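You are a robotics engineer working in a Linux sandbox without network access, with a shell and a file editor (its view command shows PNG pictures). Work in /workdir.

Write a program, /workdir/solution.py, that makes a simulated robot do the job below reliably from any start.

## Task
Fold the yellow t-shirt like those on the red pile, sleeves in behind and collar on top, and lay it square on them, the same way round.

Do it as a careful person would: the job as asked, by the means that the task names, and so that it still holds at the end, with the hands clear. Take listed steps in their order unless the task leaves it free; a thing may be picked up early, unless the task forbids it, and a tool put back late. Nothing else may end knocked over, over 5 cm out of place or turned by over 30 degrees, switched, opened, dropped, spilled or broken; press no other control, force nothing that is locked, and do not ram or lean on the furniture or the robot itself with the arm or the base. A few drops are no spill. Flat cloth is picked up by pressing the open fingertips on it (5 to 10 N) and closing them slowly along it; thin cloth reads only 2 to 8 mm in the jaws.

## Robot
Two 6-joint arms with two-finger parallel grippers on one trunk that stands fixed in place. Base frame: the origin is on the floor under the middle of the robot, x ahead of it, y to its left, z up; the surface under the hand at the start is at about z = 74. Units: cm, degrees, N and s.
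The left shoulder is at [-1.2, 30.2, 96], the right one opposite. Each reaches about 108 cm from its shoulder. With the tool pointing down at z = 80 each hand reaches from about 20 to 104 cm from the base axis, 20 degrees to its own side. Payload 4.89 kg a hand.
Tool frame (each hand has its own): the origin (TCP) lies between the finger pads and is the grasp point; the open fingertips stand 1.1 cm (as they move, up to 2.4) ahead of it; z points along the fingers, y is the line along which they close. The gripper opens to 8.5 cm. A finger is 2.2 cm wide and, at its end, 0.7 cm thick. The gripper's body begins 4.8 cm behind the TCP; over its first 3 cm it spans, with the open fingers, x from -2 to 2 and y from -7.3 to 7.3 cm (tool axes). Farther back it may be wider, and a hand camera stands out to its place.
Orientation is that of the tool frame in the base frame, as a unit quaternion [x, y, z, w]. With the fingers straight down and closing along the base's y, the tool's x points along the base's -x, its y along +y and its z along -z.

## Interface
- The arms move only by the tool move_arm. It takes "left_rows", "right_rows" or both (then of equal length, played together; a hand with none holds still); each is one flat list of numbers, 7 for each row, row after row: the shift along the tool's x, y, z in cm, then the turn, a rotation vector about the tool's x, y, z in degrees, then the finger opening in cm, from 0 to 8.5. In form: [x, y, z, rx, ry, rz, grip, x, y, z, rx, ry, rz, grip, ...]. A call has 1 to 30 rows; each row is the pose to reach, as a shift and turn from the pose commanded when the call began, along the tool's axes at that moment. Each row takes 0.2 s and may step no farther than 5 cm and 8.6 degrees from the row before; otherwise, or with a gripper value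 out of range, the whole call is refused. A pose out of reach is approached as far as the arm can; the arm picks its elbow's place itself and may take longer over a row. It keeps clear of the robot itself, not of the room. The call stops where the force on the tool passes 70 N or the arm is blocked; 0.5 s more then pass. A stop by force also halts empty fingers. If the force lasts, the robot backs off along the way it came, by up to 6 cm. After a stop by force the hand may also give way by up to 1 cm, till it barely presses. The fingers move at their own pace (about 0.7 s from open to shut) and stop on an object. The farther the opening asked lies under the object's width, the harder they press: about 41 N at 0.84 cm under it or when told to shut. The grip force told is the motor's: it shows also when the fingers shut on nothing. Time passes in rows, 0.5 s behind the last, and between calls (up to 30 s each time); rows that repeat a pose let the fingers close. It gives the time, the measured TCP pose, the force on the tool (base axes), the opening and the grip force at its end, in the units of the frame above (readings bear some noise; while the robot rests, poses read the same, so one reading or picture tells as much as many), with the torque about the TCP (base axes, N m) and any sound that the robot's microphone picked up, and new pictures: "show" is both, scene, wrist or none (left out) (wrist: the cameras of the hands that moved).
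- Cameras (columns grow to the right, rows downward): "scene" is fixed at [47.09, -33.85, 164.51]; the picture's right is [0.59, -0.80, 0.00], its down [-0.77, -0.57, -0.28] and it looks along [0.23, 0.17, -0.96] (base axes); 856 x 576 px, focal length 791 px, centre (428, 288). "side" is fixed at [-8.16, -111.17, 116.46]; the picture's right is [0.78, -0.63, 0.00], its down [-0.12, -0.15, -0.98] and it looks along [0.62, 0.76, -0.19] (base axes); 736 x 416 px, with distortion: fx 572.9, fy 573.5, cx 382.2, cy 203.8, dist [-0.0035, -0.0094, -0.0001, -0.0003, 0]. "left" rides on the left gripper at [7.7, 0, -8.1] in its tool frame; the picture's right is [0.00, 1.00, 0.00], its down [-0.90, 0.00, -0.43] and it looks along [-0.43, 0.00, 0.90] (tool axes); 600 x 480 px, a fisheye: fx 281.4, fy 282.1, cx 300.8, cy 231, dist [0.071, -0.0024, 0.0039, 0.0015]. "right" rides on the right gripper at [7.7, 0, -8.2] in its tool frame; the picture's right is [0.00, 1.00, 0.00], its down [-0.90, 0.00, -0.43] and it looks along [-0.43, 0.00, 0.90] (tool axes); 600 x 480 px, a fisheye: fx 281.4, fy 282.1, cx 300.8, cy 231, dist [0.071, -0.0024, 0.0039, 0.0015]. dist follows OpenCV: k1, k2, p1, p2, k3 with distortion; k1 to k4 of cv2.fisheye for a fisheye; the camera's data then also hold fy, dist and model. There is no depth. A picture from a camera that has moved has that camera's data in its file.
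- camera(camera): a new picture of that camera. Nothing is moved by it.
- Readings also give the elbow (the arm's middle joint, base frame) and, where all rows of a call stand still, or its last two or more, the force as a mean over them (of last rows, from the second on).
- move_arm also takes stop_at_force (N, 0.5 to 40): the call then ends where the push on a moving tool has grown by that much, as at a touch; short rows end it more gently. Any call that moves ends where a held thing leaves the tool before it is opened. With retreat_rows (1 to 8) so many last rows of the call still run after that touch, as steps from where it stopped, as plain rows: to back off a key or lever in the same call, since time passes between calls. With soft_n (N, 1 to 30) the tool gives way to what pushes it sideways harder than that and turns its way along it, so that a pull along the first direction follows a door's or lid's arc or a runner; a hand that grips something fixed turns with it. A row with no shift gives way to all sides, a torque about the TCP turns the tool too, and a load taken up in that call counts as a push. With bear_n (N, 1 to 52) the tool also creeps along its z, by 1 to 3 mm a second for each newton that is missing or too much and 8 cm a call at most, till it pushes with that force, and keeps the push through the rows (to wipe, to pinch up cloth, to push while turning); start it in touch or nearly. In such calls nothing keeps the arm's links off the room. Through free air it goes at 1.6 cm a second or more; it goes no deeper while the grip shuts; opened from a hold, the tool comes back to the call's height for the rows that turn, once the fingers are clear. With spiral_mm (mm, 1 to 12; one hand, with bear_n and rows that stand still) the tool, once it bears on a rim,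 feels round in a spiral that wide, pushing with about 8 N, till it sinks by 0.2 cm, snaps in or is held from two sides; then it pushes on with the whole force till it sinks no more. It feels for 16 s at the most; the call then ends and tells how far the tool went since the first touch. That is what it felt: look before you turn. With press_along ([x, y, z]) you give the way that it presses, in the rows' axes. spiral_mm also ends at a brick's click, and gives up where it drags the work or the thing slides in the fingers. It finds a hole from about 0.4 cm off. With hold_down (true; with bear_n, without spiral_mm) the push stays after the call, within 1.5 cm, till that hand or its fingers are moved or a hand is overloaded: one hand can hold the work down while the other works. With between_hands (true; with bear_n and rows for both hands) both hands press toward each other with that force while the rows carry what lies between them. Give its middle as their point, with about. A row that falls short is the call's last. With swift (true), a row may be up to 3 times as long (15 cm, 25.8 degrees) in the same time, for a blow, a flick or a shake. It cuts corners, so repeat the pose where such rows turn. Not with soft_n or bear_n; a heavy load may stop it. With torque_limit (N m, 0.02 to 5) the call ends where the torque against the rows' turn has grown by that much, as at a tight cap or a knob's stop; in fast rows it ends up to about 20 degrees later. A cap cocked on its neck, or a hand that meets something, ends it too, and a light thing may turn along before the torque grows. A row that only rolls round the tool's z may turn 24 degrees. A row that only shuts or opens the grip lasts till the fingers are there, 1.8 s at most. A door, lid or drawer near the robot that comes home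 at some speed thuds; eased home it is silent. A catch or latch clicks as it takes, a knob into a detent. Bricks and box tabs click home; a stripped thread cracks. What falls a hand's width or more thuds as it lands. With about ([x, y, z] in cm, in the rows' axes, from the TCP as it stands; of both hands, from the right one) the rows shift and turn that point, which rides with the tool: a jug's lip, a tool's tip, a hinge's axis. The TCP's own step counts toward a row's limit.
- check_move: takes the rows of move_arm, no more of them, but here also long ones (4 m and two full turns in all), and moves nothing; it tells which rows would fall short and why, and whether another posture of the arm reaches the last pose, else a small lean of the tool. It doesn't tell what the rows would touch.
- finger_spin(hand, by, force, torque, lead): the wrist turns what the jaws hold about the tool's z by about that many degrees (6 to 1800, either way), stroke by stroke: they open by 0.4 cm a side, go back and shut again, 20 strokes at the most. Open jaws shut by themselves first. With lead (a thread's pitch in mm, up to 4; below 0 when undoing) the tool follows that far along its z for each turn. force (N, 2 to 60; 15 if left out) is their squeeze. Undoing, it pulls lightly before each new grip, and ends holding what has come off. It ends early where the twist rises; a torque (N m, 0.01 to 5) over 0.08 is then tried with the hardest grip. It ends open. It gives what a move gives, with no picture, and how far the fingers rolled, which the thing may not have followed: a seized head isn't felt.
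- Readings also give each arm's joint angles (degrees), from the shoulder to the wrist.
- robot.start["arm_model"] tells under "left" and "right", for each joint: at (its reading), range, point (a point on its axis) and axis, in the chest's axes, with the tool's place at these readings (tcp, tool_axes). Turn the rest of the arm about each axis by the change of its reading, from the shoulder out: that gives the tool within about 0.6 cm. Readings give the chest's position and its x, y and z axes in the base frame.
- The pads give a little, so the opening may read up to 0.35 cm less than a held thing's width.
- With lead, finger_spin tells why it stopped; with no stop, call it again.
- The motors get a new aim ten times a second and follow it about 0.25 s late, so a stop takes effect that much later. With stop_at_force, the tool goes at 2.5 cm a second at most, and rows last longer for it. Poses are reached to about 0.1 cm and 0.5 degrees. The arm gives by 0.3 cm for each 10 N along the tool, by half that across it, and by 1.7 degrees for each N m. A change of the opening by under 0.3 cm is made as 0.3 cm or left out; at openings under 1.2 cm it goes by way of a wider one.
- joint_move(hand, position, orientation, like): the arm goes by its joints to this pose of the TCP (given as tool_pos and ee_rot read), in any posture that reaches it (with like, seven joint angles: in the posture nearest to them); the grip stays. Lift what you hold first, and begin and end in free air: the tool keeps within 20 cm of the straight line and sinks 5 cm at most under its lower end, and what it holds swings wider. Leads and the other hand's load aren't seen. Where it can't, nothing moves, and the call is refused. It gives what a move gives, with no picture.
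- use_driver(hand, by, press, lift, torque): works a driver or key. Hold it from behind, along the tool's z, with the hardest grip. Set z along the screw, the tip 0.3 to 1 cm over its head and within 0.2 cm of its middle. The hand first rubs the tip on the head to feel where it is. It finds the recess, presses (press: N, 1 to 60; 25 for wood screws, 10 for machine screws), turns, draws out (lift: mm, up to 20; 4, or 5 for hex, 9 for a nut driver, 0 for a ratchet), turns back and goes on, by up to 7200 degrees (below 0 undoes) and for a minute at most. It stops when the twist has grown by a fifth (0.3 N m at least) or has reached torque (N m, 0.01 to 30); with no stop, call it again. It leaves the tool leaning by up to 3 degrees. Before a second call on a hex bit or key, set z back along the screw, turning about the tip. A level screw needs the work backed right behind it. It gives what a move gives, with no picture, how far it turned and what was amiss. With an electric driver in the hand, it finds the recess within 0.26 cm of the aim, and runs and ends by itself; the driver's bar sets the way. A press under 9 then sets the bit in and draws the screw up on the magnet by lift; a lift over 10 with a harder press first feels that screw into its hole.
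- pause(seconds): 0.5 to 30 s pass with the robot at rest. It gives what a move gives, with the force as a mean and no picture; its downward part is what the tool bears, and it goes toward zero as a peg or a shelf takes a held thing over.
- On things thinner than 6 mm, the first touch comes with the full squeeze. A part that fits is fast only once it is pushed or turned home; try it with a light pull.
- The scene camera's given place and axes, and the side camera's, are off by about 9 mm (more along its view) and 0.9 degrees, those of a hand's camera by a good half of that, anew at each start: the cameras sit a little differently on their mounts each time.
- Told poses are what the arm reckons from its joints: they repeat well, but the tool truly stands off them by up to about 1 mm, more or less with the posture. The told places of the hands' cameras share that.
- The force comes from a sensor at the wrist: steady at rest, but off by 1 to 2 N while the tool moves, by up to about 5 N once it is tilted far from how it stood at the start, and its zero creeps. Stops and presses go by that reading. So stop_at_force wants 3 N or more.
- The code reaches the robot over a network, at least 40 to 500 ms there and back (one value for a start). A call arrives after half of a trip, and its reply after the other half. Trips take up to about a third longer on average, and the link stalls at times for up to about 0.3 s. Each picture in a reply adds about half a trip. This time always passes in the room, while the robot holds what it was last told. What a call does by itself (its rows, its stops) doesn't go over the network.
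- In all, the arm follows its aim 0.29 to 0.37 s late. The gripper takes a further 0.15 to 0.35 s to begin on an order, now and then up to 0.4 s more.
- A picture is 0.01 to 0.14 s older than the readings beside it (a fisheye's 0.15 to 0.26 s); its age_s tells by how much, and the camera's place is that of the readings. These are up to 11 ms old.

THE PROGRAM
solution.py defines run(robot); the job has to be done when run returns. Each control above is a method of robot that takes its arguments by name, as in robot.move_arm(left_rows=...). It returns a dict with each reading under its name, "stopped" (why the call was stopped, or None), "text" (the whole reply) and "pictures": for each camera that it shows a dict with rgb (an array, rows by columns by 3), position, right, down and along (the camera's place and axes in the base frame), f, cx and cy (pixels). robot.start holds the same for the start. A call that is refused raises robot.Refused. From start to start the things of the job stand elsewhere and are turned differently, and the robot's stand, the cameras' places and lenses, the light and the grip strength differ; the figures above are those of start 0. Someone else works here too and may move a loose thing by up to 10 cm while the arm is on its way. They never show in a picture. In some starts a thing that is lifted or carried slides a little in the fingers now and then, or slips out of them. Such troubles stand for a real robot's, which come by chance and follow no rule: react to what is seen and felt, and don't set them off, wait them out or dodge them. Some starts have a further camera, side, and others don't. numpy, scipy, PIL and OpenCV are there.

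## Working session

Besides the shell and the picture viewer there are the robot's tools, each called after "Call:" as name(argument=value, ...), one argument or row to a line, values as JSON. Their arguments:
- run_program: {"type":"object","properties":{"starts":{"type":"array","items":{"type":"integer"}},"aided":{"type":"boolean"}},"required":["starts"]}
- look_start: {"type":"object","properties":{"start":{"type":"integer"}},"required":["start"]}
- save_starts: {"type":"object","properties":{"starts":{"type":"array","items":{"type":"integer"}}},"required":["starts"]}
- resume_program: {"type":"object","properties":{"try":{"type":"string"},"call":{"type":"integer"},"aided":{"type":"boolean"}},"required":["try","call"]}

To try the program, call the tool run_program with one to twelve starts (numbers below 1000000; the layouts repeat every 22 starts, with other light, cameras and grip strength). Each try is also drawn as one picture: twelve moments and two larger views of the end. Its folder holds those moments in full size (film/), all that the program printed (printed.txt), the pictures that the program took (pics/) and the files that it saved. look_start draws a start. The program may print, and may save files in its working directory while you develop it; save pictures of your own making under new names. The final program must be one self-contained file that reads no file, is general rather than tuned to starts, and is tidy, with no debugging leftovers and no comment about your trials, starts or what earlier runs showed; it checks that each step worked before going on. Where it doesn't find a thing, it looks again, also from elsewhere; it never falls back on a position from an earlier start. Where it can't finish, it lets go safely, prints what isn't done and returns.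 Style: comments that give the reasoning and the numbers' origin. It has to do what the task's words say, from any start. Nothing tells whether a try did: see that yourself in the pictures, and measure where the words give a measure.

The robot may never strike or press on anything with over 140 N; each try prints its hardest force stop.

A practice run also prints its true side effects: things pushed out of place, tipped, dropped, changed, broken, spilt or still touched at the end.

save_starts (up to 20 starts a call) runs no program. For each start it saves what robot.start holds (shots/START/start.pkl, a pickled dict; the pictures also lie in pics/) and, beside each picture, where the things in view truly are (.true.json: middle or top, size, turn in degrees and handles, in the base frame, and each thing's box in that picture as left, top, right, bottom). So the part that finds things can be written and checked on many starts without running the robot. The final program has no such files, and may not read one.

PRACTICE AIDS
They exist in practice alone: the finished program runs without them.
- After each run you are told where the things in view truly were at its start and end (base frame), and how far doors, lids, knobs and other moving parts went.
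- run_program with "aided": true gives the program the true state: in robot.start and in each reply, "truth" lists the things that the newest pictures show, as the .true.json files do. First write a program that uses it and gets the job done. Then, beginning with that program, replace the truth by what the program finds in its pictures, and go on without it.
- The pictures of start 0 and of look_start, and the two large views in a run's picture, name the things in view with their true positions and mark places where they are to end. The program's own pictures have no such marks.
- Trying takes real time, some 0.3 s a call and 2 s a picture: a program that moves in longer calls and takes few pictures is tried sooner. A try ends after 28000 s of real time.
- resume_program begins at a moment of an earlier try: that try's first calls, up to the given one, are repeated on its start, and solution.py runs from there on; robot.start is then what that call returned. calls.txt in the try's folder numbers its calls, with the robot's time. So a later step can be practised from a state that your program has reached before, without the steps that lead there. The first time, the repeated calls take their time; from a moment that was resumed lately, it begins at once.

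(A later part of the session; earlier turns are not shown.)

```bash
cd /workdir; ls; wc -l src/*.py; cat mk.sh; cat src/a_base.py
```

```text
__pycache__
dev.py
devhooks.py
e.py
ed1.py
exp.py
exp1.py
exp2.py
exp2_base.py
exp_base.py
exp_full.py
exp_once.py
exp_survey.py
exp_twice.py
fake.py
fin.py
flap.py
fv.py
hv.py
idn.py
kin.py
lay.py
lg.sh
lib.py
mk.sh
mont.py
ob.py
old
ov.py
ov2.py
pics
prof.py
prof2.py
prof3.py
prof4.py
pv.py
rows.npy
runs
rv.py
shots
solution.py
src
start0
t1.py
t10.py
t11.py
t12.py
t13.py
t14.py
t15.py
t16.py
t17.py
t18.py
t19.py
t2.py
t20.py
t21.py
t22.py
t23.py
t24.py
t25.py
t26.py
t27.py
t3.py
t30.py
t31.py
t32.py
t33.py
t34.py
t4.py
t5.py
t6.py
t7.py
t8.py
t9.py
tv.py
v
wing.py
xlib.py
z2.py
zv.py
  430 src/a_base.py
  254 src/b_shapes.py
  275 src/d_hands.py
  260 src/e_spread.py
  237 src/f_fold.py
 1456 total
cat src/*.py devhooks.py ${1:-exp.py} > solution.py; python3 -m py_compile solution.py; date
import itertools
import math

import cv2
import numpy as np
from scipy import ndimage
from scipy.spatial import cKDTree
from scipy.spatial.transform import Rotation

UP = np.array([0.0, 0.0, 1.0])
OPEN = 8.5          # the gripper's widest opening
TIP = 2.4           # shut fingertips stand this far ahead of the TCP
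FINGER = 1.1        # half a finger's width
ROW_S = 0.2         # a row's duration


class Trouble(Exception):
    """A step did not work, but may be tried again."""


class Spoilt(Trouble):
    """The shirt isn't as the next step needs it, and has to be spread out anew."""


class Lost(Trouble):
    """There is no way to go on."""


def unit(x):
    x = np.asarray(x, float)
    return x / max(np.linalg.norm(x), 1e-9)


def norm(x):
    return float(np.linalg.norm(x))


def heading(degrees):
    a = math.radians(degrees)
    return np.array([math.cos(a), math.sin(a)])


def angle_of(d):
    return math.degrees(math.atan2(d[1], d[0]))


def left_of(d):
    return np.array([-d[1], d[0]])


def at(xy, z):
    return np.array([xy[0], xy[1], z], float)


def sides_of(axis):
    """The matrix that takes a point to (right of the axis, along it)."""
    return np.column_stack([-left_of(axis), axis])


def leaning(tilt, toward):
    """The fingers' direction when they lean from straight down toward a heading."""
    t = math.radians(tilt)
    return at(unit(toward[:2]) * math.sin(t), -math.cos(t))


def tilt_of(pose):
    return math.degrees(math.acos(min(1.0, -pose[5])))


def through(*steps):
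    """Steps, each a pose for every hand, regrouped as a path for every hand."""
    return {hand: [step[hand] for step in steps] for hand in steps[0]}


# ---------------------------------------------------------------- arms

class Arm:
    """One arm's geometry, in the working frame.

    A pose is 7 numbers: the TCP, the fingers' direction, and the roll of the
    last joint. Interpolating these never winds that joint past its stop.
    """

    ROLL_LIMIT = 168.0   # the joint stops at 175

    def __init__(self, name, model, chest, chest_axes):
        self.name = name
        point = np.array(model["point"]) @ chest_axes + chest
        axis = np.array(model["axis"]) @ chest_axes
        tcp = np.array(model["tcp"]) @ chest_axes + chest
        side = unit(axis[1])

        def in_plane(d):
            return norm(d - side * (d @ side))

        self.foot = self.base = point[0]
        self.upper = in_plane(point[3] - point[1])
        self.fore = in_plane(point[4] - point[3])
        self.hand = abs((point[5] - tcp) @ unit(axis[6]))
        wrist = tcp + unit(point[6] - tcp) * self.hand
        self.link = in_plane(wrist - point[4])
        self.offset = float((wrist - point[0]) @ side)

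    def chain(self, p, fingers):
        """The last link's direction, the forearm's end, its distance from the shoulder, and the elbow's axis."""
        wrist = p - fingers * self.hand
        d = wrist - self.base
        r = max(norm(d[:2]), abs(self.offset) + 1)
        ahead = heading(angle_of(d) - math.degrees(math.asin(self.offset / r)))
        side = at(left_of(ahead), 0)
        link = unit(np.cross(fingers, side))
        end = wrist - link * self.link - side * self.offset
        return link, end, norm(end - self.base), side

    def spare(self, p, fingers):
        """How much farther the arm could stretch."""
        return self.upper + self.fore - self.chain(p, fingers)[2]

    def bones(self, pose):
        """Points along the middle of the links, from the TCP to the shoulder; the upper arm is offset like the hand."""
        p, fingers = pose[:3], unit(pose[3:6])
        link, end, span, side = self.chain(p, fingers)
        way = unit(end - self.base)
        along = min(self.upper, (span ** 2 + self.upper ** 2 - self.fore ** 2) / (2 * span))
        elbow = self.base + along * way + math.sqrt(self.upper ** 2 - along ** 2) * np.cross(way, side)
        aside = side * self.offset
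        joints = np.array([p, p - fingers * self.hand, end + aside, end, elbow, elbow + aside, self.base + aside])
        return np.linspace(joints[:-1], joints[1:], 9).reshape(-1, 3)

    def axes(self, pose):
        z = unit(pose[3:6])
        link = self.chain(pose[:3], z)[0]
        r = math.radians(pose[6])
        x = -(link * math.cos(r) + np.cross(link, z) * math.sin(r))
        return np.column_stack([x, np.cross(z, x), z])

    def roll(self, p, fingers, front):
        """The roll that turns the hand's front (the side away from its camera) toward `front`."""
        link = self.chain(p, fingers)[0]
        return math.degrees(math.atan2(front @ np.cross(link, fingers), front @ link))

    def pose(self, p, fingers=-UP, front=None, near=None):
        """With `near`, the fingers may swap places: the roll nearest to it is taken."""
        p, fingers = np.asarray(p, float), unit(fingers)
        roll = 0.0 if front is None else self.roll(p, fingers, np.resize(np.r_[front, 0.0], 3))
        if near is not None:
            roll += 180 * round((near - roll) / 180)
            if abs(roll) > self.ROLL_LIMIT:
                roll -= math.copysign(180, roll)
        return np.r_[p, fingers, np.clip(roll, -self.ROLL_LIMIT, self.ROLL_LIMIT)]

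    def within_reach(self, pose):
        """The pose, leaned about its fingertips as far as the arm needs to reach it, but by 7 degrees at most."""
        tips, fingers = pose[:3] + TIP * unit(pose[3:6]), unit(pose[3:6])
        away = at(unit((tips - self.base)[:2]), 0)
        for _ in range(8):
            if self.spare(tips - TIP * fingers, fingers) > 1.0:
                break
            fingers = unit(fingers + 0.015 * away)
        return np.r_[tips - TIP * fingers, fingers, pose[6]]


class Rig:
    """The robot, seen from a working frame that is later laid on the table's corner."""

    def __init__(self, robot):
        self.robot = robot
        self.now = robot.start
        chest, axes = np.array(self.now["chest position"]), np.array(self.now["chest axes"])
        self.arms = {h: Arm(h, robot.start["arm_model"][h], chest, axes) for h in ("left", "right")}
        self.left, self.right = self.arms["left"], self.arms["right"]
        self.grip = {h: OPEN if self.width(h) > 1.5 else 0.0 for h in self.arms}
        self.camera_shift = {h: np.zeros(3) for h in self.arms}   # in the tool's axes
        self.set_frame(np.zeros(3), np.eye(3))

    def set_frame(self, origin, axes):
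        self.origin, self.frame = origin, axes
        for arm in self.arms.values():
            arm.base = (arm.foot - origin) @ axes

    def time(self):
        return self.now["time_s"]

    def width(self, hand):
        return self.now[hand + "_grip_width"]

    def tcp(self, hand):
        return (np.array(self.now[hand + "_tool_pos"]) - self.origin) @ self.frame

    def axes(self, hand):
        return self.frame.T @ Rotation.from_quat(self.now[hand + "_ee_rot"]).as_matrix()

    def pose(self, hand):
        p, axes = self.tcp(hand), self.axes(hand)
        return np.r_[p, axes[:, 2], self.arms[hand].roll(p, axes[:, 2], -axes[:, 0])]

    def picture(self, hand):
        reply = self.now
        if hand not in (reply.get("pictures") or {}):
            reply = self.robot.camera(camera=hand)
        picture = Picture(reply["pictures"][hand], self.origin, self.frame)
        picture.place += self.axes(hand) @ self.camera_shift[hand]
        return picture

    def plan(self):
        return Plan(self)


class Plan:
    """A sequence of moves, sent in as few calls as possible."""

    def __init__(self, rig):
        self.rig = rig
        self.state = {h: np.r_[rig.pose(h), rig.grip[h]] for h in rig.arms}
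        self.legs = []
        self.used = set()

    def pose(self, hand):
        return self.state[hand][:7].copy()

    def go(self, left=None, right=None, speed=22.0, ease=1, grip=None):
        """Pass through the poses, both hands in step.

        `ease` averages the path over so many rows. That rounds its corners, and
        over 6 rows (a hanging shirt's period of 1.3 s) it leaves no swing.
        """
        ways = {h: np.atleast_2d(w) for h, w in (("left", left), ("right", right)) if w is not None}
        self.used |= set(ways)
        rows = {h: [s[:7]] for h, s in self.state.items()}
        for i in range(max(len(w) for w in ways.values())):
            goals = {h: ways[h][min(i, len(ways[h]) - 1)] if h in ways else rows[h][-1] for h in rows}
            count = max(self._count(h, rows[h][-1], goals[h], speed) for h in ways)
            for h in rows:
                rows[h] += list(np.linspace(rows[h][-1], goals[h], count + 1)[1:])
        leg = {}
        for h in rows:
            path = np.array([rows[h][0]] * (ease - 1) + rows[h][1:] + [rows[h][-1]] * (ease - 1))
            path = [path[i:i + ease].mean(0) for i in range(len(path) - ease + 1)]
            if h in ways:
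                path = [self.rig.arms[h].within_reach(pose) for pose in path]
            opening = grip if grip is not None and h in ways else self.state[h][7]
            leg[h] = np.c_[path, np.full(len(path), opening)]
        return self._add(leg)

    def _count(self, hand, a, b, speed):
        """Rows needed to keep under the speed and under a row's limit of 5 cm and 8.6 degrees."""
        arm = self.rig.arms[hand]
        turns = Rotation.from_matrix([arm.axes(x) for x in np.linspace(a, b, 9)])
        turn = 8 * np.degrees((turns[:-1].inv() * turns[1:]).magnitude()).max()
        return max(1, math.ceil(norm(b[:3] - a[:3]) / min(speed * ROW_S, 4.7)), math.ceil(turn / 7.8))

    def grip(self, **openings):
        """A row that only works the fingers lasts until they are there."""
        self.used |= set(openings)
        return self._add({h: np.r_[s[:7], openings.get(h, s[7])][None] for h, s in self.state.items()})

    def wait(self, rows):
        return self._add({h: np.tile(s, (rows, 1)) for h, s in self.state.items()})

    def _add(self, leg):
        self.legs.append(leg)
        self.state = {h: leg[h][-1] for h in leg}
        return self

    def run(self, look=False, **options):
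        """Returns why the robot stopped early, or None."""
        calls = []
        for leg in self.legs:
            for i in range(0, len(leg["left"]), 30):
                part = {h: leg[h][i:i + 30] for h in leg}
                if calls and len(calls[-1]["left"]) + len(part["left"]) <= 30:
                    calls[-1] = {h: np.vstack([calls[-1][h], part[h]]) for h in part}
                else:
                    calls.append(part)
        rig = self.rig
        for call in calls:
            arguments = dict(options, **{h + "_rows": self._rows(h, call[h]) for h in self.used})
            if look and call is calls[-1]:
                arguments["show"] = "wrist"
            rig.now = rig.robot.move_arm(**arguments)
            for h in self.used:
                rig.grip[h] = float(call[h][0 if rig.now["stopped"] else -1, 7])
            if rig.now["stopped"]:
                return rig.now["stopped"]
        return None

    def _rows(self, hand, path):
        """Rows from the measured pose; a step over the limit is cut short and made up by the next."""
        p, axes = self.rig.tcp(hand), self.rig.axes(hand)
        shift, turn, rows = np.zeros(3), Rotation.identity(), []
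        for pose in path:
            step = (pose[:3] - p) @ axes - shift
            shift = shift + step * min(1.0, 4.95 / max(norm(step), 1e-9))
            goal = Rotation.from_matrix(axes.T @ self.rig.arms[hand].axes(pose))
            step = (turn.inv() * goal).as_rotvec(degrees=True)
            turn = turn * Rotation.from_rotvec(step * min(1.0, 8.3 / max(norm(step), 1e-9)), degrees=True)
            rows += [*shift, *turn.as_rotvec(degrees=True), pose[7]]
        return [round(float(x), 3) for x in rows]


# ---------------------------------------------------------------- pictures

class Picture:
    """A hand camera's picture, with the camera's place in the working frame."""

    def __init__(self, data, origin, frame):
        self.rgb = np.ascontiguousarray(data["rgb"], np.uint8)
        self.place = (np.array(data["position"]) - origin) @ frame
        self.axes = frame.T @ np.column_stack([data["right"], data["down"], data["along"]])
        self.focal = np.array([data["f"], data.get("fy", data["f"])])
        self.centre = np.array([data["cx"], data["cy"]])
        self.theta = np.linspace(0, 1.5, 301)
        self.radius = self.theta * np.polyval([*np.array(data["dist"])[::-1], 1], self.theta ** 2)

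    def pixels(self, points):
        d = (points - self.place) @ self.axes
        r = np.hypot(d[..., 0], d[..., 1]) + 1e-9
        scale = np.interp(np.arctan2(r, d[..., 2]), self.theta, self.radius) / r
        return d[..., :2] * scale[..., None] * self.focal + self.centre

    def rays(self, pixels):
        d = (np.asarray(pixels, float) - self.centre) / self.focal
        r = np.hypot(d[..., 0], d[..., 1]) + 1e-9
        theta = np.interp(r, self.radius, self.theta)
        return np.concatenate([d * (np.sin(theta) / r)[..., None], np.cos(theta)[..., None]], -1) @ self.axes.T

    def clear(self):
        """Pixels inside the lens's circle that the open fingers don't cover."""
        rows, cols = np.indices(self.rgb.shape[:2])
        x, y = (cols - self.centre[0]) / self.focal[0], (rows - self.centre[1]) / self.focal[1]
        # The open fingertips show 0.2 to 0.3 rad under the centre and 0.37 rad to each side.
        return (np.hypot(x, y) < 1.15) & ((y < 0.16) | ((abs(x) < 0.3) & (y < 0.55)))


def disc(radius):
    size = 2 * int(round(radius)) + 1
    return cv2.getStructuringElement(cv2.MORPH_ELLIPSE, (size, size))


def opened(mask, radius):
    return cv2.morphologyEx(mask.astype(np.uint8), cv2.MORPH_OPEN, disc(radius)) > 0


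def closed(mask, radius):
    return cv2.morphologyEx(mask.astype(np.uint8), cv2.MORPH_CLOSE, disc(radius)) > 0


def largest(mask):
    labels, count = ndimage.label(mask)
    if count == 0:
        return mask
    return labels == 1 + np.argmax(np.bincount(labels.ravel())[1:])


class TopView:
    """A picture redrawn as seen from straight above, true to scale at one height.

    Colours are told by log(red/green) and log(blue/green), less the table's,
    which takes out shade and the camera's cast. The shirt then reads
    (0.3, -0.8), the pile (0.8, 0), wood (0.3, -0.2) and the wall (0.1, 0.05).
    """

    STEP = 0.25   # between an outline's points

    def __init__(self, picture, low, high, z=0.0, scale=5.0):
        self.low, self.scale = np.array(low, float), scale
        cols, rows = np.ceil((np.array(high) - self.low) * scale).astype(int)
        self.grid = self.points(np.stack(np.meshgrid(np.arange(cols), np.arange(rows)), -1))
        source = picture.pixels(np.dstack([self.grid, np.full((rows, cols), z)])).astype(np.float32)
        self.rgb = cv2.remap(picture.rgb, source, None, cv2.INTER_CUBIC)
        self.seen = cv2.remap(picture.clear().astype(np.uint8), source, None, cv2.INTER_NEAREST) > 0
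        r, g, b = cv2.split(np.log(cv2.GaussianBlur(self.rgb.astype(np.float32), (0, 0), 0.8) + 2))
        self.redness, self.blueness = r - g, b - g
        coloured = opened(self.seen & ((self.redness > 0.5) | (self.blueness < -0.65)), scale / 2)
        table = self.seen & (self.redness < 0.1) & (self.blueness > -0.35)
        table &= self.depth(~coloured) < 10
        if table.any():
            self.redness -= np.median(self.redness[table])
            self.blueness -= np.median(self.blueness[table])

    def points(self, cells):
        return self.low + np.asarray(cells, float) / self.scale

    def cells(self, points):
        return (np.asarray(points, float) - self.low) * self.scale

    def sample(self, image, points):
        cells = self.cells(points)
        return ndimage.map_coordinates(np.asarray(image, np.float32), [cells[..., 1], cells[..., 0]], order=1)

    def depth(self, mask):
        """How far each cell lies inside a patch."""
        return ndimage.distance_transform_edt(mask) / self.scale

    def peak(self, image):
        return self.grid.reshape(-1, 2)[np.argmax(image)]

    def area(self, mask):
        return mask.sum() / self.scale ** 2

    def outline(self, mask):
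        """A patch's outline as evenly spaced, lightly smoothed points, anticlockwise."""
        if self.area(mask) < 8:
            raise Trouble("the cloth isn't in the picture")
        contour = max(cv2.findContours(mask.astype(np.uint8), cv2.RETR_EXTERNAL, cv2.CHAIN_APPROX_NONE)[0], key=len)
        ring = self.points(contour[::1 if cv2.contourArea(contour, True) > 0 else -1, 0])
        return spaced(ndimage.gaussian_filter1d(ring, 1.0, axis=0, mode="wrap"), self.STEP)

    def yellow(self):
        return self.seen & (self.blueness < -0.42) & (self.redness < 0.62)

    def red(self):
        return self.seen & (self.redness > 0.45) & (self.blueness > -0.3)

    def light(self):
        """The logarithm of brightness, in which seams and creases show alike in sun and shade."""
        return np.log(self.rgb[..., :2].astype(np.float32).sum(2) + 4)

    def bare(self):
        """The table's own colour; the hands are as grey, but far darker."""
        grey = self.seen & (abs(self.redness) < 0.12) & (abs(self.blueness) < 0.2)
        return grey & (self.rgb[..., 1] > 0.55 * np.median(self.rgb[grey, 1])) if grey.any() else grey

    def shirt(self):
        """The shirt, with its print."""
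        return ndimage.binary_fill_holes(largest(opened(self.yellow(), 1)))

    def pile(self):
        """The largest patch of plain red; a checked pattern doesn't outlast the opening."""
        return largest(opened(self.red(), 1.5 * self.scale))
```

```bash
cd /workdir; cat src/d_hands.py
```

```text
# ---------------------------------------------------------------- hands at the table

class Hands:
    """Looking at the table and pinching cloth on it, in the table's frame.

    x runs along the near edge from the corner by the wall, y into the table,
    z up from its top. A hand is placed by its shut fingertips.
    """

    TABLE = 74.0      # the robot's data give the table's height roughly; it is then felt
    DEADLINE = 1400.0  # s; the job takes 210, and each fresh go from a heap about 300 more
    PRESS = 0.38      # the arm gives 0.3 cm per 10 N: about 5 N with open fingers, 12 N shut
    PINCH = 4.0       # this opening gathers a pleat 2 cm high, which fills the pads
    SPAN = 3.3        # from a pinch to the open finger's outside, at the pile's height
    HOLDING = 0.07    # empty jaws read under 0.05 cm, a thin pleat of the shirt 0.1 or more
    # Corners of the gripper's body and of its camera, in the tool's frame.
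    HULL = np.array([(x, s * y, z) for s in (-1, 1) for x, y, z in
                     ((2, 7.3, -5), (-2, 7.3, -5), (-4.5, 4.5, -12), (10.5, 2.5, -8))])

    def __init__(self, robot):
        self.rig = Rig(robot)
        self.arms = self.rig.arms
        self.pile, self.pile_top = None, 4.0   # a guess, until the top has been felt

    def room(self, hand, pose, other=None):
        """What is left of the arm's reach, and of its way to the wall, the table, its own base and the other wrist."""
        arm, p, fingers = self.arms[hand], pose[:3], pose[3:6]
        wrist, end = p - fingers * arm.hand, arm.chain(p, fingers)[1]
        room = min(arm.spare(p, fingers) - 1.5, p[0] + (self.HULL @ arm.axes(pose)[0]).min(),
                   norm((wrist - arm.base)[:2]) - 29.0)   # the arm refuses to fold up closer than 28 cm
        if end[1] > -7:
            # A leaning hand lowers the forearm's end, which is about 7 cm thick and has the pile to clear.
            room = min(room, end[2] - 13.0)
        if hand == "left":
            # The forearm, about 5.5 cm thick to each side, runs one wrist offset nearer the wall than the hand.
            room = min(room, wrist[0] - abs(arm.offset) - 5.5)
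        if other is not None:
            room = min(room, norm(wrist - other[:3] + other[3:6] * arm.hand) - 17.0)
        return room

    def first_with_room(self, hand, poses, other=None):
        options = []
        for pose in poses:
            options.append((self.room(hand, pose, other), pose))
            if options[-1][0] >= 0:
                break
        return max(options, key=lambda option: option[0])[1]

    def pose(self, hand, xy, z, front=heading(90), level=False, other=None, aim=False):
        """The fingertips' lowest point at (xy, z), the jaws closing across `front`.

        Where the arm needs it the hand leans away from the shoulder or toward the
        wall; with `level` only in the plane of `front`, so both fingertips touch alike,
        and with `aim` about the table's point, so the camera keeps it in view.
        """
        arm, front = self.arms[hand], unit(front)
        away = np.asarray(xy) - arm.base[:2]
        turns = (0, 30, 60, 90) if hand == "left" else (0, 30, 180)
        ways = [front * np.sign(front @ away)] if level else [heading(angle_of(away) + a) for a in turns]

        def leaned(tilt, toward):
            fingers = leaning(tilt, toward)
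            tips = at(xy, 0) - z * fingers if aim else at(xy, z + FINGER * math.sin(math.radians(tilt)))
            return arm.pose(tips - TIP * fingers, fingers, front)

        return self.first_with_room(hand, (leaned(t, way) for t in range(0, 70, 3) for way in ways), other)

    def poses(self, level=False, **spots):
        """Poses for spots (xy, z, front); the right wrist makes way for the left."""
        poses = {}
        for hand in sorted(spots):
            poses[hand] = self.pose(hand, *spots[hand], level=level, other=poses.get("left"))
        return poses

    def front_for(self, hand, xy, wish, either=True):
        """The front nearest to the wish with which the hand can pinch at xy.

        Leaning by over 36 degrees brings the hand's camera close to the table, and by 45 down on it.
        """
        def cost(front):
            pose = self.pose(hand, xy, 0, front, level=True)
            tilt, short = tilt_of(pose), max(0.0, -self.room(hand, pose))
            off = math.degrees(math.acos(min(1.0, abs(front @ unit(wish)))))
            return off + 0.6 * tilt + 10 * max(0.0, tilt - 36) + 100 * short + 0.05 * abs(pose[6])

        angles = np.r_[np.arange(-60, 61, 10), np.arange(120, 241, 10) if either else []]
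        return min((heading(angle_of(wish) + a) for a in angles), key=cost)

    def can_pinch(self, hand, xy, front):
        """Whether the arm has room, and both fingers land beside the pile, whose rim is 0.7 cm wider than it looks."""
        pose = self.pose(hand, xy, 0, front, level=True)
        prints = np.dstack(np.meshgrid(np.linspace(-self.SPAN, self.SPAN, 9), (-FINGER, FINGER)))
        clear = self.pile.beyond(xy + prints @ sides_of(front).T).min() > 1.0
        return clear and self.room(hand, pose) > -0.5 and tilt_of(pose) < 44

    def tips(self, hand):
        return self.rig.tcp(hand) + TIP * self.rig.axes(hand)[:, 2]

    def front(self, hand):
        return -self.rig.axes(hand)[:2, 0]

    def holds(self, hand):
        return self.rig.grip[hand] == 0 and self.rig.width(hand) > self.HOLDING

    def go(self, **move):
        return self.rig.plan().go(**move)

    def run(self, plan, look=False, **options):
        """Carry out a plan; raises Trouble unless the hands arrive with what they held."""
        held = [h for h in self.arms if self.holds(h)]
        stopped = plan.run(look, **options)
        note(self.rig, stopped, plan)  # DEV
        for hand in held:
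            if self.rig.grip[hand] == 0 and not self.holds(hand):
                raise Spoilt(f"the shirt slipped from the {hand} hand")
        if stopped and "stop_at_force" not in options:
            raise Trouble(stopped)
        if not stopped and max(norm(plan.state[h][:3] - self.rig.tcp(h)) for h in plan.used) > 2.5:
            raise Trouble("an arm fell short of its aim")
        return stopped

    def parked(self):
        """The left hand clear of the right arm's way, and farther from the wall than its forearm reaches."""
        return self.pose("left", (36, -34), 26)

    def view(self, hand, centre=(48, 28), span=(52, 36), z=0.3, scale=5.0):
        view = TopView(self.rig.picture(hand), np.subtract(centre, span), np.add(centre, span), z, scale)
        show(view)  # DEV
        return view

    def look_at(self, xy, z, front=heading(90), **others):
        """Take a picture with the right hand's open fingers over xy."""
        self.run(self.go(right=self.pose("right", xy, z, front, aim=True), grip=OPEN, ease=2, **others).wait(1), look=True)

    def look(self):
        """The whole working area; from 50 cm up the camera sees 60 cm between the picture's top and the fingers."""
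        if self.rig.time() > self.DEADLINE:
            raise Lost("too much time has gone")
        for xy in ((35, 26), (65, 22)):
            self.look_at(xy, 50, left=self.parked())
            self.follow_pile()
            view = self.view("right")
            if view.area(view.shirt()) > 60:
                return view
        raise Lost("the yellow shirt is nowhere on the table")

    def follow_pile(self):
        """Whether the right hand's newest picture shows that the pile has been moved."""
        before = self.pile.centre
        self.pile.follow(TopView(self.rig.picture("right"), before - 28, before + 28, self.pile_top - 1, 4.0))
        return self.pile.centre is not before

    def feel(self, xy, z):
        """The height of the surface at xy, found with a light touch within 3 cm of z."""
        self.run(self.go(right=[self.pose("right", xy, z + 12), self.pose("right", xy, z + 3)], grip=0.0, ease=2).wait(1))
        touched = self.run(self.go(right=self.pose("right", xy, z - 3), speed=2), stop_at_force=3.5)
        height = self.tips("right")[2]
        self.run(self.go(right=self.pose("right", xy, z + 10)))
        if not touched:
            raise Trouble("the fingers met nothing where the pictures show a surface")
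        return height

    def find_table(self):
        """Lay the working frame on the table's corner, looking from 65 cm above it."""
        rig = self.rig
        rig.set_frame(np.zeros(3), np.eye(3))
        for bearing, distance in ((-3, 54), (-30, 54), (-15, 40), (-55, 50)):
            xy = rig.right.base[:2] + distance * heading(bearing)
            self.run(self.go(right=rig.right.pose(at(xy, self.TABLE + 56), front=heading(bearing - 42))).wait(1), look=True)
            found = find_table(rig.picture("right"), self.TABLE)
            if found:
                corner, along = found
                rig.set_frame(at(corner, self.TABLE), np.column_stack([at(along, 0), at(left_of(along), 0), UP]))
                return
        raise Lost("no table with a yellow shirt and a red pile was found")

    def survey(self):
        """Find the table and the pile, feel their heights, and correct the right camera's given place."""
        rig = self.rig
        self.find_table()
        view = self.view("right", (60, 28), (64, 36))
        free = view.depth(view.bare()) * (abs(view.grid - (40, 28)) < 18).all(2)
        pile = view.grid[view.pile()].mean(0)
        self.run(self.go(left=self.parked(), right=self.pose("right", (40, 28), 30)))
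        rig.set_frame(rig.origin + UP * self.feel(view.peak(free), 0), rig.frame)

        # From one spot, facing two opposite ways, the camera's mounting error shifts the pile opposite ways.
        places = []
        for front in (heading(180), heading(0)):
            self.look_at(pile + 7.7 * front, 34, front)
            view = self.view("right", pile, 30, self.pile_top - 1)
            places.append(view.grid[view.pile()].mean(0))
        error = (places[0] - places[1]) / 2
        if norm(error) < 2:
            rig.camera_shift["right"] += at(error, 0) @ rig.axes("right")
        log("table", rig.origin, "camera", error, places)  # DEV
        pile = np.mean(places, 0)
        self.pile_top = self.feel(pile, self.pile_top)

        # An error along the camera's view would scale the pile, and shows as a shift between two views.
        first, second = (self.pile_from(pile, aside).centre for aside in (-7, 7))
        error = (second[0] - first[0]) / 14 * (rig.picture("right").place[2] - self.pile_top + 1)
        if abs(error) < 2:
            rig.camera_shift["right"] += error * UP @ rig.axes("right")
        log("height", error, first, second)  # DEV

        # The corrected camera shows the near edge, over which the shirt will be folded, to about 0.2 cm.
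        self.look_at((35, 26), 50)
        edge = near_edge(self.view("right"), 34)
        rig.set_frame(rig.origin + edge * rig.frame[:, 1], rig.frame)
        log("edge", edge)  # DEV
        self.measure_pile(pile - (0, edge))

    def pile_from(self, xy, aside=0.0):
        """Look straight down on the pile, whose rounded edges lie 1 cm under its top."""
        self.look_at(xy + (aside, 6), self.pile_top + 24)
        view = self.view("right", xy, 28, self.pile_top - 1, 8.0)
        mask = view.pile()
        return Box(view.outline(mask), collar_end(view, mask))

    def measure_pile(self, xy):
        """Measure the pile, again from nearer if it has been moved."""
        for _ in range(3):
            self.pile = self.pile_from(xy)
            log("pile", self.pile_top, self.pile.centre, angle_of(self.pile.axis), self.pile.width, self.pile.length)  # DEV
            if norm(self.pile.centre - xy) < 4:
                return
            xy = self.pile.centre
        raise Trouble("the pile couldn't be measured")

    def close_tip(self, hand, tip):
        """A tip that was seen from afar, found again in the hand's newest picture."""
        view = self.view(hand, tip.place, 16, 1.0, 8.0)
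        inside = ndimage.binary_erosion(view.seen, iterations=4)
        tips = [t for t in find_tips(view.outline(view.shirt()))
                if t.out @ tip.out > 0.4 and view.sample(inside, t.place[None])[0] > 0.9]
        if not tips:
            raise Trouble("a corner of the shirt is no longer where it was")
        return max(tips, key=lambda t: 0.5 * (t.place - tip.place) @ tip.out - norm(t.place - tip.place))

    def pinch(self, opening=PINCH, floor=0.0, **spots):
        """Press the open fingertips on the cloth and shut them along it; spots are (xy, front)."""
        def poses(z):
            return self.poses(True, **{h: (xy, floor + z, front) for h, (xy, front) in spots.items()})

        self.run(self.rig.plan().go(**through(poses(10), poses(3)), grip=opening, ease=2)
                 .go(**poses(-self.PRESS), speed=7).wait(1).grip(**dict.fromkeys(spots, 0.0)))
        missed = [h for h in spots if not self.holds(h)]
        if missed:
            self.run(self.rig.plan().grip(**dict.fromkeys(spots, opening)).go(**poses(10)))
            raise Trouble(f"the {missed[0]} hand caught no cloth")

    def release(self, *hands, **sweeps):
        """Open just enough to free the pleat, and rise clear of it; a low sweep (x, y, z) first rolls it out flat."""
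        def moved(share, up):
            goals = {h: self.tips(h) + share * sweeps.get(h, 3 * UP) + up * UP for h in hands}
            return self.poses(**{h: (goal[:2], goal[2], self.front(h)) for h, goal in goals.items()})

        self.run(self.rig.plan().grip(**dict.fromkeys(hands, 2.5)).go(**through(moved(1, 0), moved(1.2, 5)), speed=15))

    def let_go(self):
        """Free both hands. What one still holds aloft is drawn out over the table, so that its corners show."""
        holding = [h for h in self.arms if self.holds(h) and self.tips(h)[2] > 6]
        others = [h for h in self.arms if h not in holding[-1:]]
        self.release(*others)
        if holding:
            hand = holding[-1]
            away = {"left": self.parked()} if hand == "right" else {"right": self.pose("right", (75, 25), 40)}
            here = self.tips(hand)
            path = [self.pose(hand, here[:2], max(here[2], 25), self.front(hand)), self.pose(hand, (42, 21), 54),
                    self.pose(hand, (34, 17), 28), self.pose(hand, (18, 10), 3)]
            self.run(self.go(**{hand: path}, **away, ease=4))
            self.release(hand)
```

```bash
cd /workdir; cat src/e_spread.py
```

```text
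# ---------------------------------------------------------------- spreading

class Spreader(Hands):
    """Turns a heap into a shirt that lies flat on its face, hem toward the robot.

    Hung from any point, the shirt's lowest point is a corner. Hung from a cuff,
    that is the far hem corner or the other cuff; hung from both, the lowest
    corner on the left hand's side shares a side seam with what that hand holds.
    Held by this pair the shirt hangs flat, and is laid down like a tablecloth.
    """

    DIAGONAL = norm(Layout.CUFF + Layout.HEM)
    LEFT_REACH = 21.0   # how far into the table the left hand can pinch, leaning by 30 degrees
    # The ways of the hem corner and the cuff in laying the shirt down, 35.5 cm apart, which leaves the
    # seam just slack. They begin as high as the shirt hangs and go aside faster than down, so the far side
    # trails from its first touch, by 10 cm in all. Drawing back toward the robot unfolds the collar.
    LAYING = np.array([((46, 12, 47), (53, 45.5, 57)), ((59, 12, 42), (70, 44, 54)), ((53, 12.5, 32), (56, 46.5, 42)),
                       ((39, 10.5, 20), (39, 45.3, 27)), ((26, 8, 9), (22, 43, 12)), ((18.5, 7, 4), (12, 42, 5)),
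                       ((14, 6.3, 2.5), (5.2, 41, 2.5))])

    def spread(self):
        """Returns the layout, once the shirt lies smooth and face down."""
        by_wall = 0
        for laid in range(9):
            view = self.look()
            layout = Layout(view)
            log("layout", layout.origin, angle_of(layout.axis), layout.top_misfit, layout.misfits, layout.sleeves, layout.face_up, view.area(view.shirt()))  # DEV
            # A smooth shirt fits its pattern to about 1 cm. Folding draws out some rumples, and more
            # are put up with each time, as every new hold also shears the front against the back a little.
            smooth = layout.top_misfit < 1.4 + 0.06 * laid and max(layout.flaws.values()) < 2.0 + 0.35 * laid
            smooth = smooth and not self.again(laid)  # DEV
            sides = [s for s in (1, -1) if self.can_take(layout, s)]
            if len(sides) == 2 and smooth and not layout.face_up and layout.axis[1] > 0.97:
                return layout
            # A flaw stays in the side that is held, and falls out of the other. Taking the far side turns the
            # shirt over; by the wall the hands must lean and pinch less neatly, so that costs more each time running.
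            costs = {s: layout.flaws[s] + 1.5 * (layout.face_up != (s == 1)) + 2.5 * by_wall * (s == -1) for s in sides}
            costs = {1: 0} if self.again(laid) and 1 in sides else costs  # DEV
            side = min(costs, key=costs.get) if sides and laid != 5 else None
            by_wall = by_wall + 1 if side == -1 else 0
            if side:
                self.pinch_side(layout, side)
            else:
                self.take_from_heap(view)
            self.lay_out()
        raise Trouble("the shirt wouldn't lie flat")

    def again(self, laid): return False  # DEV

    def can_take(self, layout, side):
        """Whether two thirds of the shirt lie open, with a side's two corners a seam apart and within reach."""
        if layout.area < 1130 or layout.sleeves[side] < 19 or layout.edge(side, 4, 4) < 8:
            return False
        hem, cuff = layout.place(list(layout.holds(side).values()))
        return 0.5 < hem[1] < 17 and 29 < norm(cuff - hem) < 41 and all(self.side_spots(layout, side).values())

    def side_spots(self, layout, side):
        hem, cuff = layout.place(list(layout.holds(side).values()))
        hem += layout.axis * max(0.0, 1.8 - hem[1])   # the fingers must land on the table
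        inward = side * left_of(layout.axis)
        ways, fronts = [inward], [layout.axis]
        if side == 1:
            # Close to the pile the pinch may also move up the sleeve, and the jaws may close
            # along one of the pile's edges: that way they are only a finger wide.
            ways += [unit(inward + layout.axis / 2)]
            fronts += [edge * np.sign(edge @ (layout.axis + inward)) for edge in sides_of(self.pile.axis).T[::-1]]
        return {"left": self.outermost_spot("left", hem, ways[:1], fronts[:1]),
                "right": self.outermost_spot("right", cuff, ways, fronts)}

    def outermost_spot(self, hand, edge, ways, fronts, most=8.0):
        """A place and a front for a pinch, as little inward as the pile and the arm's reach allow; or None."""
        for inset, way, wish in itertools.product(np.arange(0, most, 0.5), ways, fronts):
            xy = edge + inset * way
            front = self.front_for(hand, xy, wish, either=False)
            if self.can_pinch(hand, xy, front):
                return xy, front
        return None

    def pinch_side(self, layout, side, opening=Hands.PINCH):
        spots = self.side_spots(layout, side)
        if not all(spots.values()):
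            raise Spoilt("a corner of the shirt is out of reach")
        self.pinch(opening, **spots)
        return spots

    def take_from_heap(self, view):
        """Ends with a hem corner in the left hand and the cuff of the same side in the right."""
        tip = self.lowest_tip(view)
        for _ in range(6):
            if not (tip and self.pick(tip)):
                self.grab()
            tip, length = self.trail(self.DIAGONAL)
            if length > 36 and tip.place[1] > self.LEFT_REACH - 4:
                tip, length = self.trail(length + 1)
            if length < 36 or tip.place[1] > self.LEFT_REACH:
                # That hold was far from any corner, but the trailing end is one.
                self.put_down("right", tip.place + 0.6 * length * heading(60), left=self.parked())
                continue
            self.pinch_left(tip)
            near, far = self.third_corners(length)
            # A cuff or a hem corner hangs 17 to 21 cm low; the collar's points hang less low, and are blunter.
            low = near and near.depth > 15
            if low and far and norm(near.place - far.place) > 29:
                # Only the hem's corners lie so far apart (32 cm), so both hands had cuffs.
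                tip = Tip(np.array([11.0, 6.0]), heading(215), 90)
                self.put_down("left", tip.place - 1.1 * tip.out)
                if self.pick(tip):
                    return self.swing_round(near)
                tip = None
            elif low and length > 46 and not (far and far.turn > near.turn + 8):
                # Closing across the cuff's edge, and turning back from there, leaves the sleeve untwisted.
                return self.pinch(right=(near.place - 1.6 * near.out, heading(angle_of(near.out) + 55)))
            else:
                # The right hand had a hem corner or the collar: begin again from the likeliest cuff.
                tip = max(filter(None, (near, far)), key=lambda t: t.turn, default=None)
                self.put_down("left", self.tips("left")[:2] + (2, 3))
        raise Trouble("no two corners of the shirt were found")

    def put_down(self, hand, xy, **others):
        self.run(self.go(**{hand: self.pose(hand, xy, 3.5)}, **others, ease=2))
        self.release(hand)

    def pinch_left(self, tip):
        spot = tip.place - 1.1 * tip.out
        self.pinch(left=(spot, self.front_for("left", spot, heading(np.clip(angle_of(-tip.out), 65, 115)), False)))

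    def swing_round(self, hem):
        """Carry the held cuff beyond its hem corner, with the seam slack, and take that corner with the left hand."""
        lifted = self.pose("right", self.tips("right")[:2], 14, self.front("right"))
        self.run(self.go(right=[lifted, self.pose("right", hem.place + (2, 27), 14)], ease=2)
                 .go(left=self.pose("left", hem.place - (1, 5), 20), grip=OPEN, ease=2).wait(1), look=True)
        self.pinch_left(self.close_tip("left", hem))

    def free_tips(self, view):
        """Tips where the hand has room beside the wall, the table's edge and the pile."""
        return [t for t in find_tips(view.outline(view.shirt()))
                if t.place[0] > 7 and t.place[1] > 2 and self.pile.beyond(t.place) > self.SPAN + 1]

    def lowest_tip(self, view):
        """The heap's likeliest corner: the sharpest of those that lie flat, as a fold's open end does not."""
        ring = view.outline(view.shirt())
        middle = np.maximum(ring.mean(0), (20, 8))
        pictures = []
        for aside in (-8, 8):
            self.look_at(middle + (aside, 3), np.clip(1.2 * np.ptp(ring[:, 1]), 26, 50))
            pictures.append(self.rig.picture("right"))
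        near = TopView(pictures[1], middle - 40, middle + 40, 0.0, 8.0)
        show(near)  # DEV
        tips = sorted(self.free_tips(near), key=lambda t: -t.turn)[:5]
        if not tips:
            return None
        places = np.array([triangulate(pictures[1], pictures[0], tip.place) for tip in tips])
        log("tips", [(p, round(t.turn)) for t, p in zip(tips, places)])  # DEV
        # A corner turns by about 90 degrees; a centimetre of height counts as much as 20 of them.
        # The two views give heights to about 0.7 cm.
        raised = np.maximum(0.0, places[:, 2] - np.percentile(places[:, 2], 25) - 0.7)
        best = np.argmax(np.minimum([t.turn for t in tips], 95) - 20 * raised)
        return Tip(places[best, :2], tips[best].out, tips[best].turn)

    def pick(self, tip):
        """Pinch a tip with the right hand, after a last close look in case the shirt has moved; False on a miss."""
        front = self.front_for("right", tip.place, tip.out)
        self.look_at(tip.place + 2 * tip.out + 2 * front, 16, front, left=self.parked())
        try:
            tip = self.close_tip("right", tip)
            spot = self.outermost_spot("right", tip.place - 1.1 * tip.out, [-tip.out], [front], 2.5)
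            if spot:
                self.pinch(right=spot)
                return True
        except Trouble as trouble:
            print("taking the shirt elsewhere:", trouble)
        return False

    def grab(self):
        """Pinch the shirt where it is broadest, also on the pile, with the height found by touch."""
        def broadest(view):
            # Over the pile's edge, only one finger would bear on the cloth.
            free = (view.grid > (6, 1)).all(2) & (abs(self.pile.beyond(view.grid)) > 3)
            return view.peak(view.depth(view.shirt() & free))

        self.look_at(broadest(self.look()) + (0, 6), 34)
        xy = broadest(self.view("right", z=2.0))
        floor = self.feel(xy, 2 + self.pile_top * (self.pile.beyond(xy) < 0))
        self.pinch(floor=floor, right=(xy, self.front_for("right", xy, heading(90))))
        # Straight up, so that the shirt doesn't drag the pile along.
        self.run(self.go(right=self.pose("right", xy, 40, self.front("right")), ease=2))

    def trail(self, expected):
        """Hang the shirt from the right hand and draw it out; returns the trailing corner and its distance."""
        here, height = self.tips("right")[:2], max(12, self.tips("right")[2])
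        # If it hangs as long as expected, the corner ends within the left hand's reach.
        # The shirt passes to the left of the pile.
        start, way = np.array([24.0, 3.5]), heading(60)
        middle = np.array([32.0, 18.0])   # should the shirt slip, it falls well inside the table
        high = expected + 8
        self.run(self.go(right=[self.pose("right", here, height, self.front("right")),
                                self.pose("right", (here + middle) / 2, 40, heading(150)),
                                self.pose("right", middle, high - 3, heading(150)),
                                self.pose("right", start, high, heading(150))], left=self.parked(), ease=6))
        # The hand goes aside faster than down, so the lower end trails from its first touch and can't bunch up.
        self.run(self.go(right=[self.pose("right", start + 3 * way, high - 6, heading(150)),
                                self.pose("right", start + 0.385 * expected * way, 0.79 * expected, heading(150)),
                                self.pose("right", start + 0.77 * expected * way, 0.475 * expected, heading(120)),
                                self.pose("right", start + (expected + 4) * way, 15)],
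                         left=[self.parked(), self.parked(), self.pose("left", start + (7, -12), 28),
                               self.pose("left", start + (6, 2), 24)], ease=3).wait(1), look=True)
        view = self.view("left", start + 15 * way, 28)
        tip = min(find_tips(view.outline(view.shirt())), key=lambda t: t.place @ way)
        length = norm(self.tips("right") - at(tip.place, 0))
        log("trail", tip.place, tip.out, tip.turn, length)  # DEV
        return tip, length

    def third_corners(self, length):
        """Hang the shirt from both hands and lay it toward the wall; the right hand then lets go.

        Returns the lowest corners of the left hand's half and of the right hand's, where there are any.
        """
        way = heading(80)

        def both(x, z):
            # A shorter hold leaves room on the table for a sleeve that sticks out past the left hand.
            left = np.array([x, np.clip(self.DIAGONAL - length, 1, 9)])
            return self.poses(left=(left, z), right=(left + (length - 1) * way, z, heading(100)))

        self.run(self.go(**through(both(34, 22), both(37, 42)), ease=4).wait(1))
        self.run(self.go(**through(both(31, 32), both(16, 14)), ease=3).grip(right=OPEN))
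        self.look_at((44, 26), 34)
        view = self.view("right")
        halves = [], []
        for tip in find_tips(view.outline(view.shirt())):
            tip.depth, along = (tip.place - self.tips("left")[:2]) @ sides_of(way)
            if tip.depth > 9:   # the rest is cloth that hung from the hands
                halves[int(along > length / 2)].append(tip)
        log("third", [(t.place, round(t.turn), (t.place - self.tips("left")[:2]) @ sides_of(way)) for half in halves for t in half])  # DEV
        return [max(half, key=lambda t: t.depth, default=None) for half in halves]

    def lay_out(self):
        """Hang the shirt from the held side, and lay it down as near the wall as the right arm reaches."""
        def step(hem, cuff):
            return self.poses(left=(hem[:2], hem[2]), right=(cuff[:2], cuff[2], heading(95)))

        for shift in np.outer(np.arange(0, 10, 0.5), (1, -0.35, 0)):
            last = step(*self.LAYING[-1] + shift)["right"]
            # It is to lean by 40 degrees at most, with which it could also pinch there.
            if self.room("right", last) >= 0 and tilt_of(last) < 40.5:
                break
        ways = self.LAYING + shift
        # Laid 7 degrees aslant, the far cuff comes 5.5 cm farther back, which may take it past a near pile.
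        straight, aslant = self.pile.beyond(ways[-1, 1, :2] + np.array([(46.7, -2.5), (46.5, 3)]))
        if straight < min(aslant - 1, 2 * FINGER):
            ways[2:, 0] += (4.2, 1.3, 0)
        log("shift", shift, straight, aslant)  # DEV
        steps = [step(*spots) for spots in ways]
        middle = (self.tips("left")[0] + self.LAYING[0, 0, 0]) / 2
        lifted = self.poses(left=((middle, 7), 28), right=((middle + 6, 38), 34, heading(60)))
        self.run(self.go(**through(lifted, *steps[:2]), ease=5).wait(2))
        self.run(self.go(**through(*steps[2:]), ease=3))
        self.release("left", "right")
```

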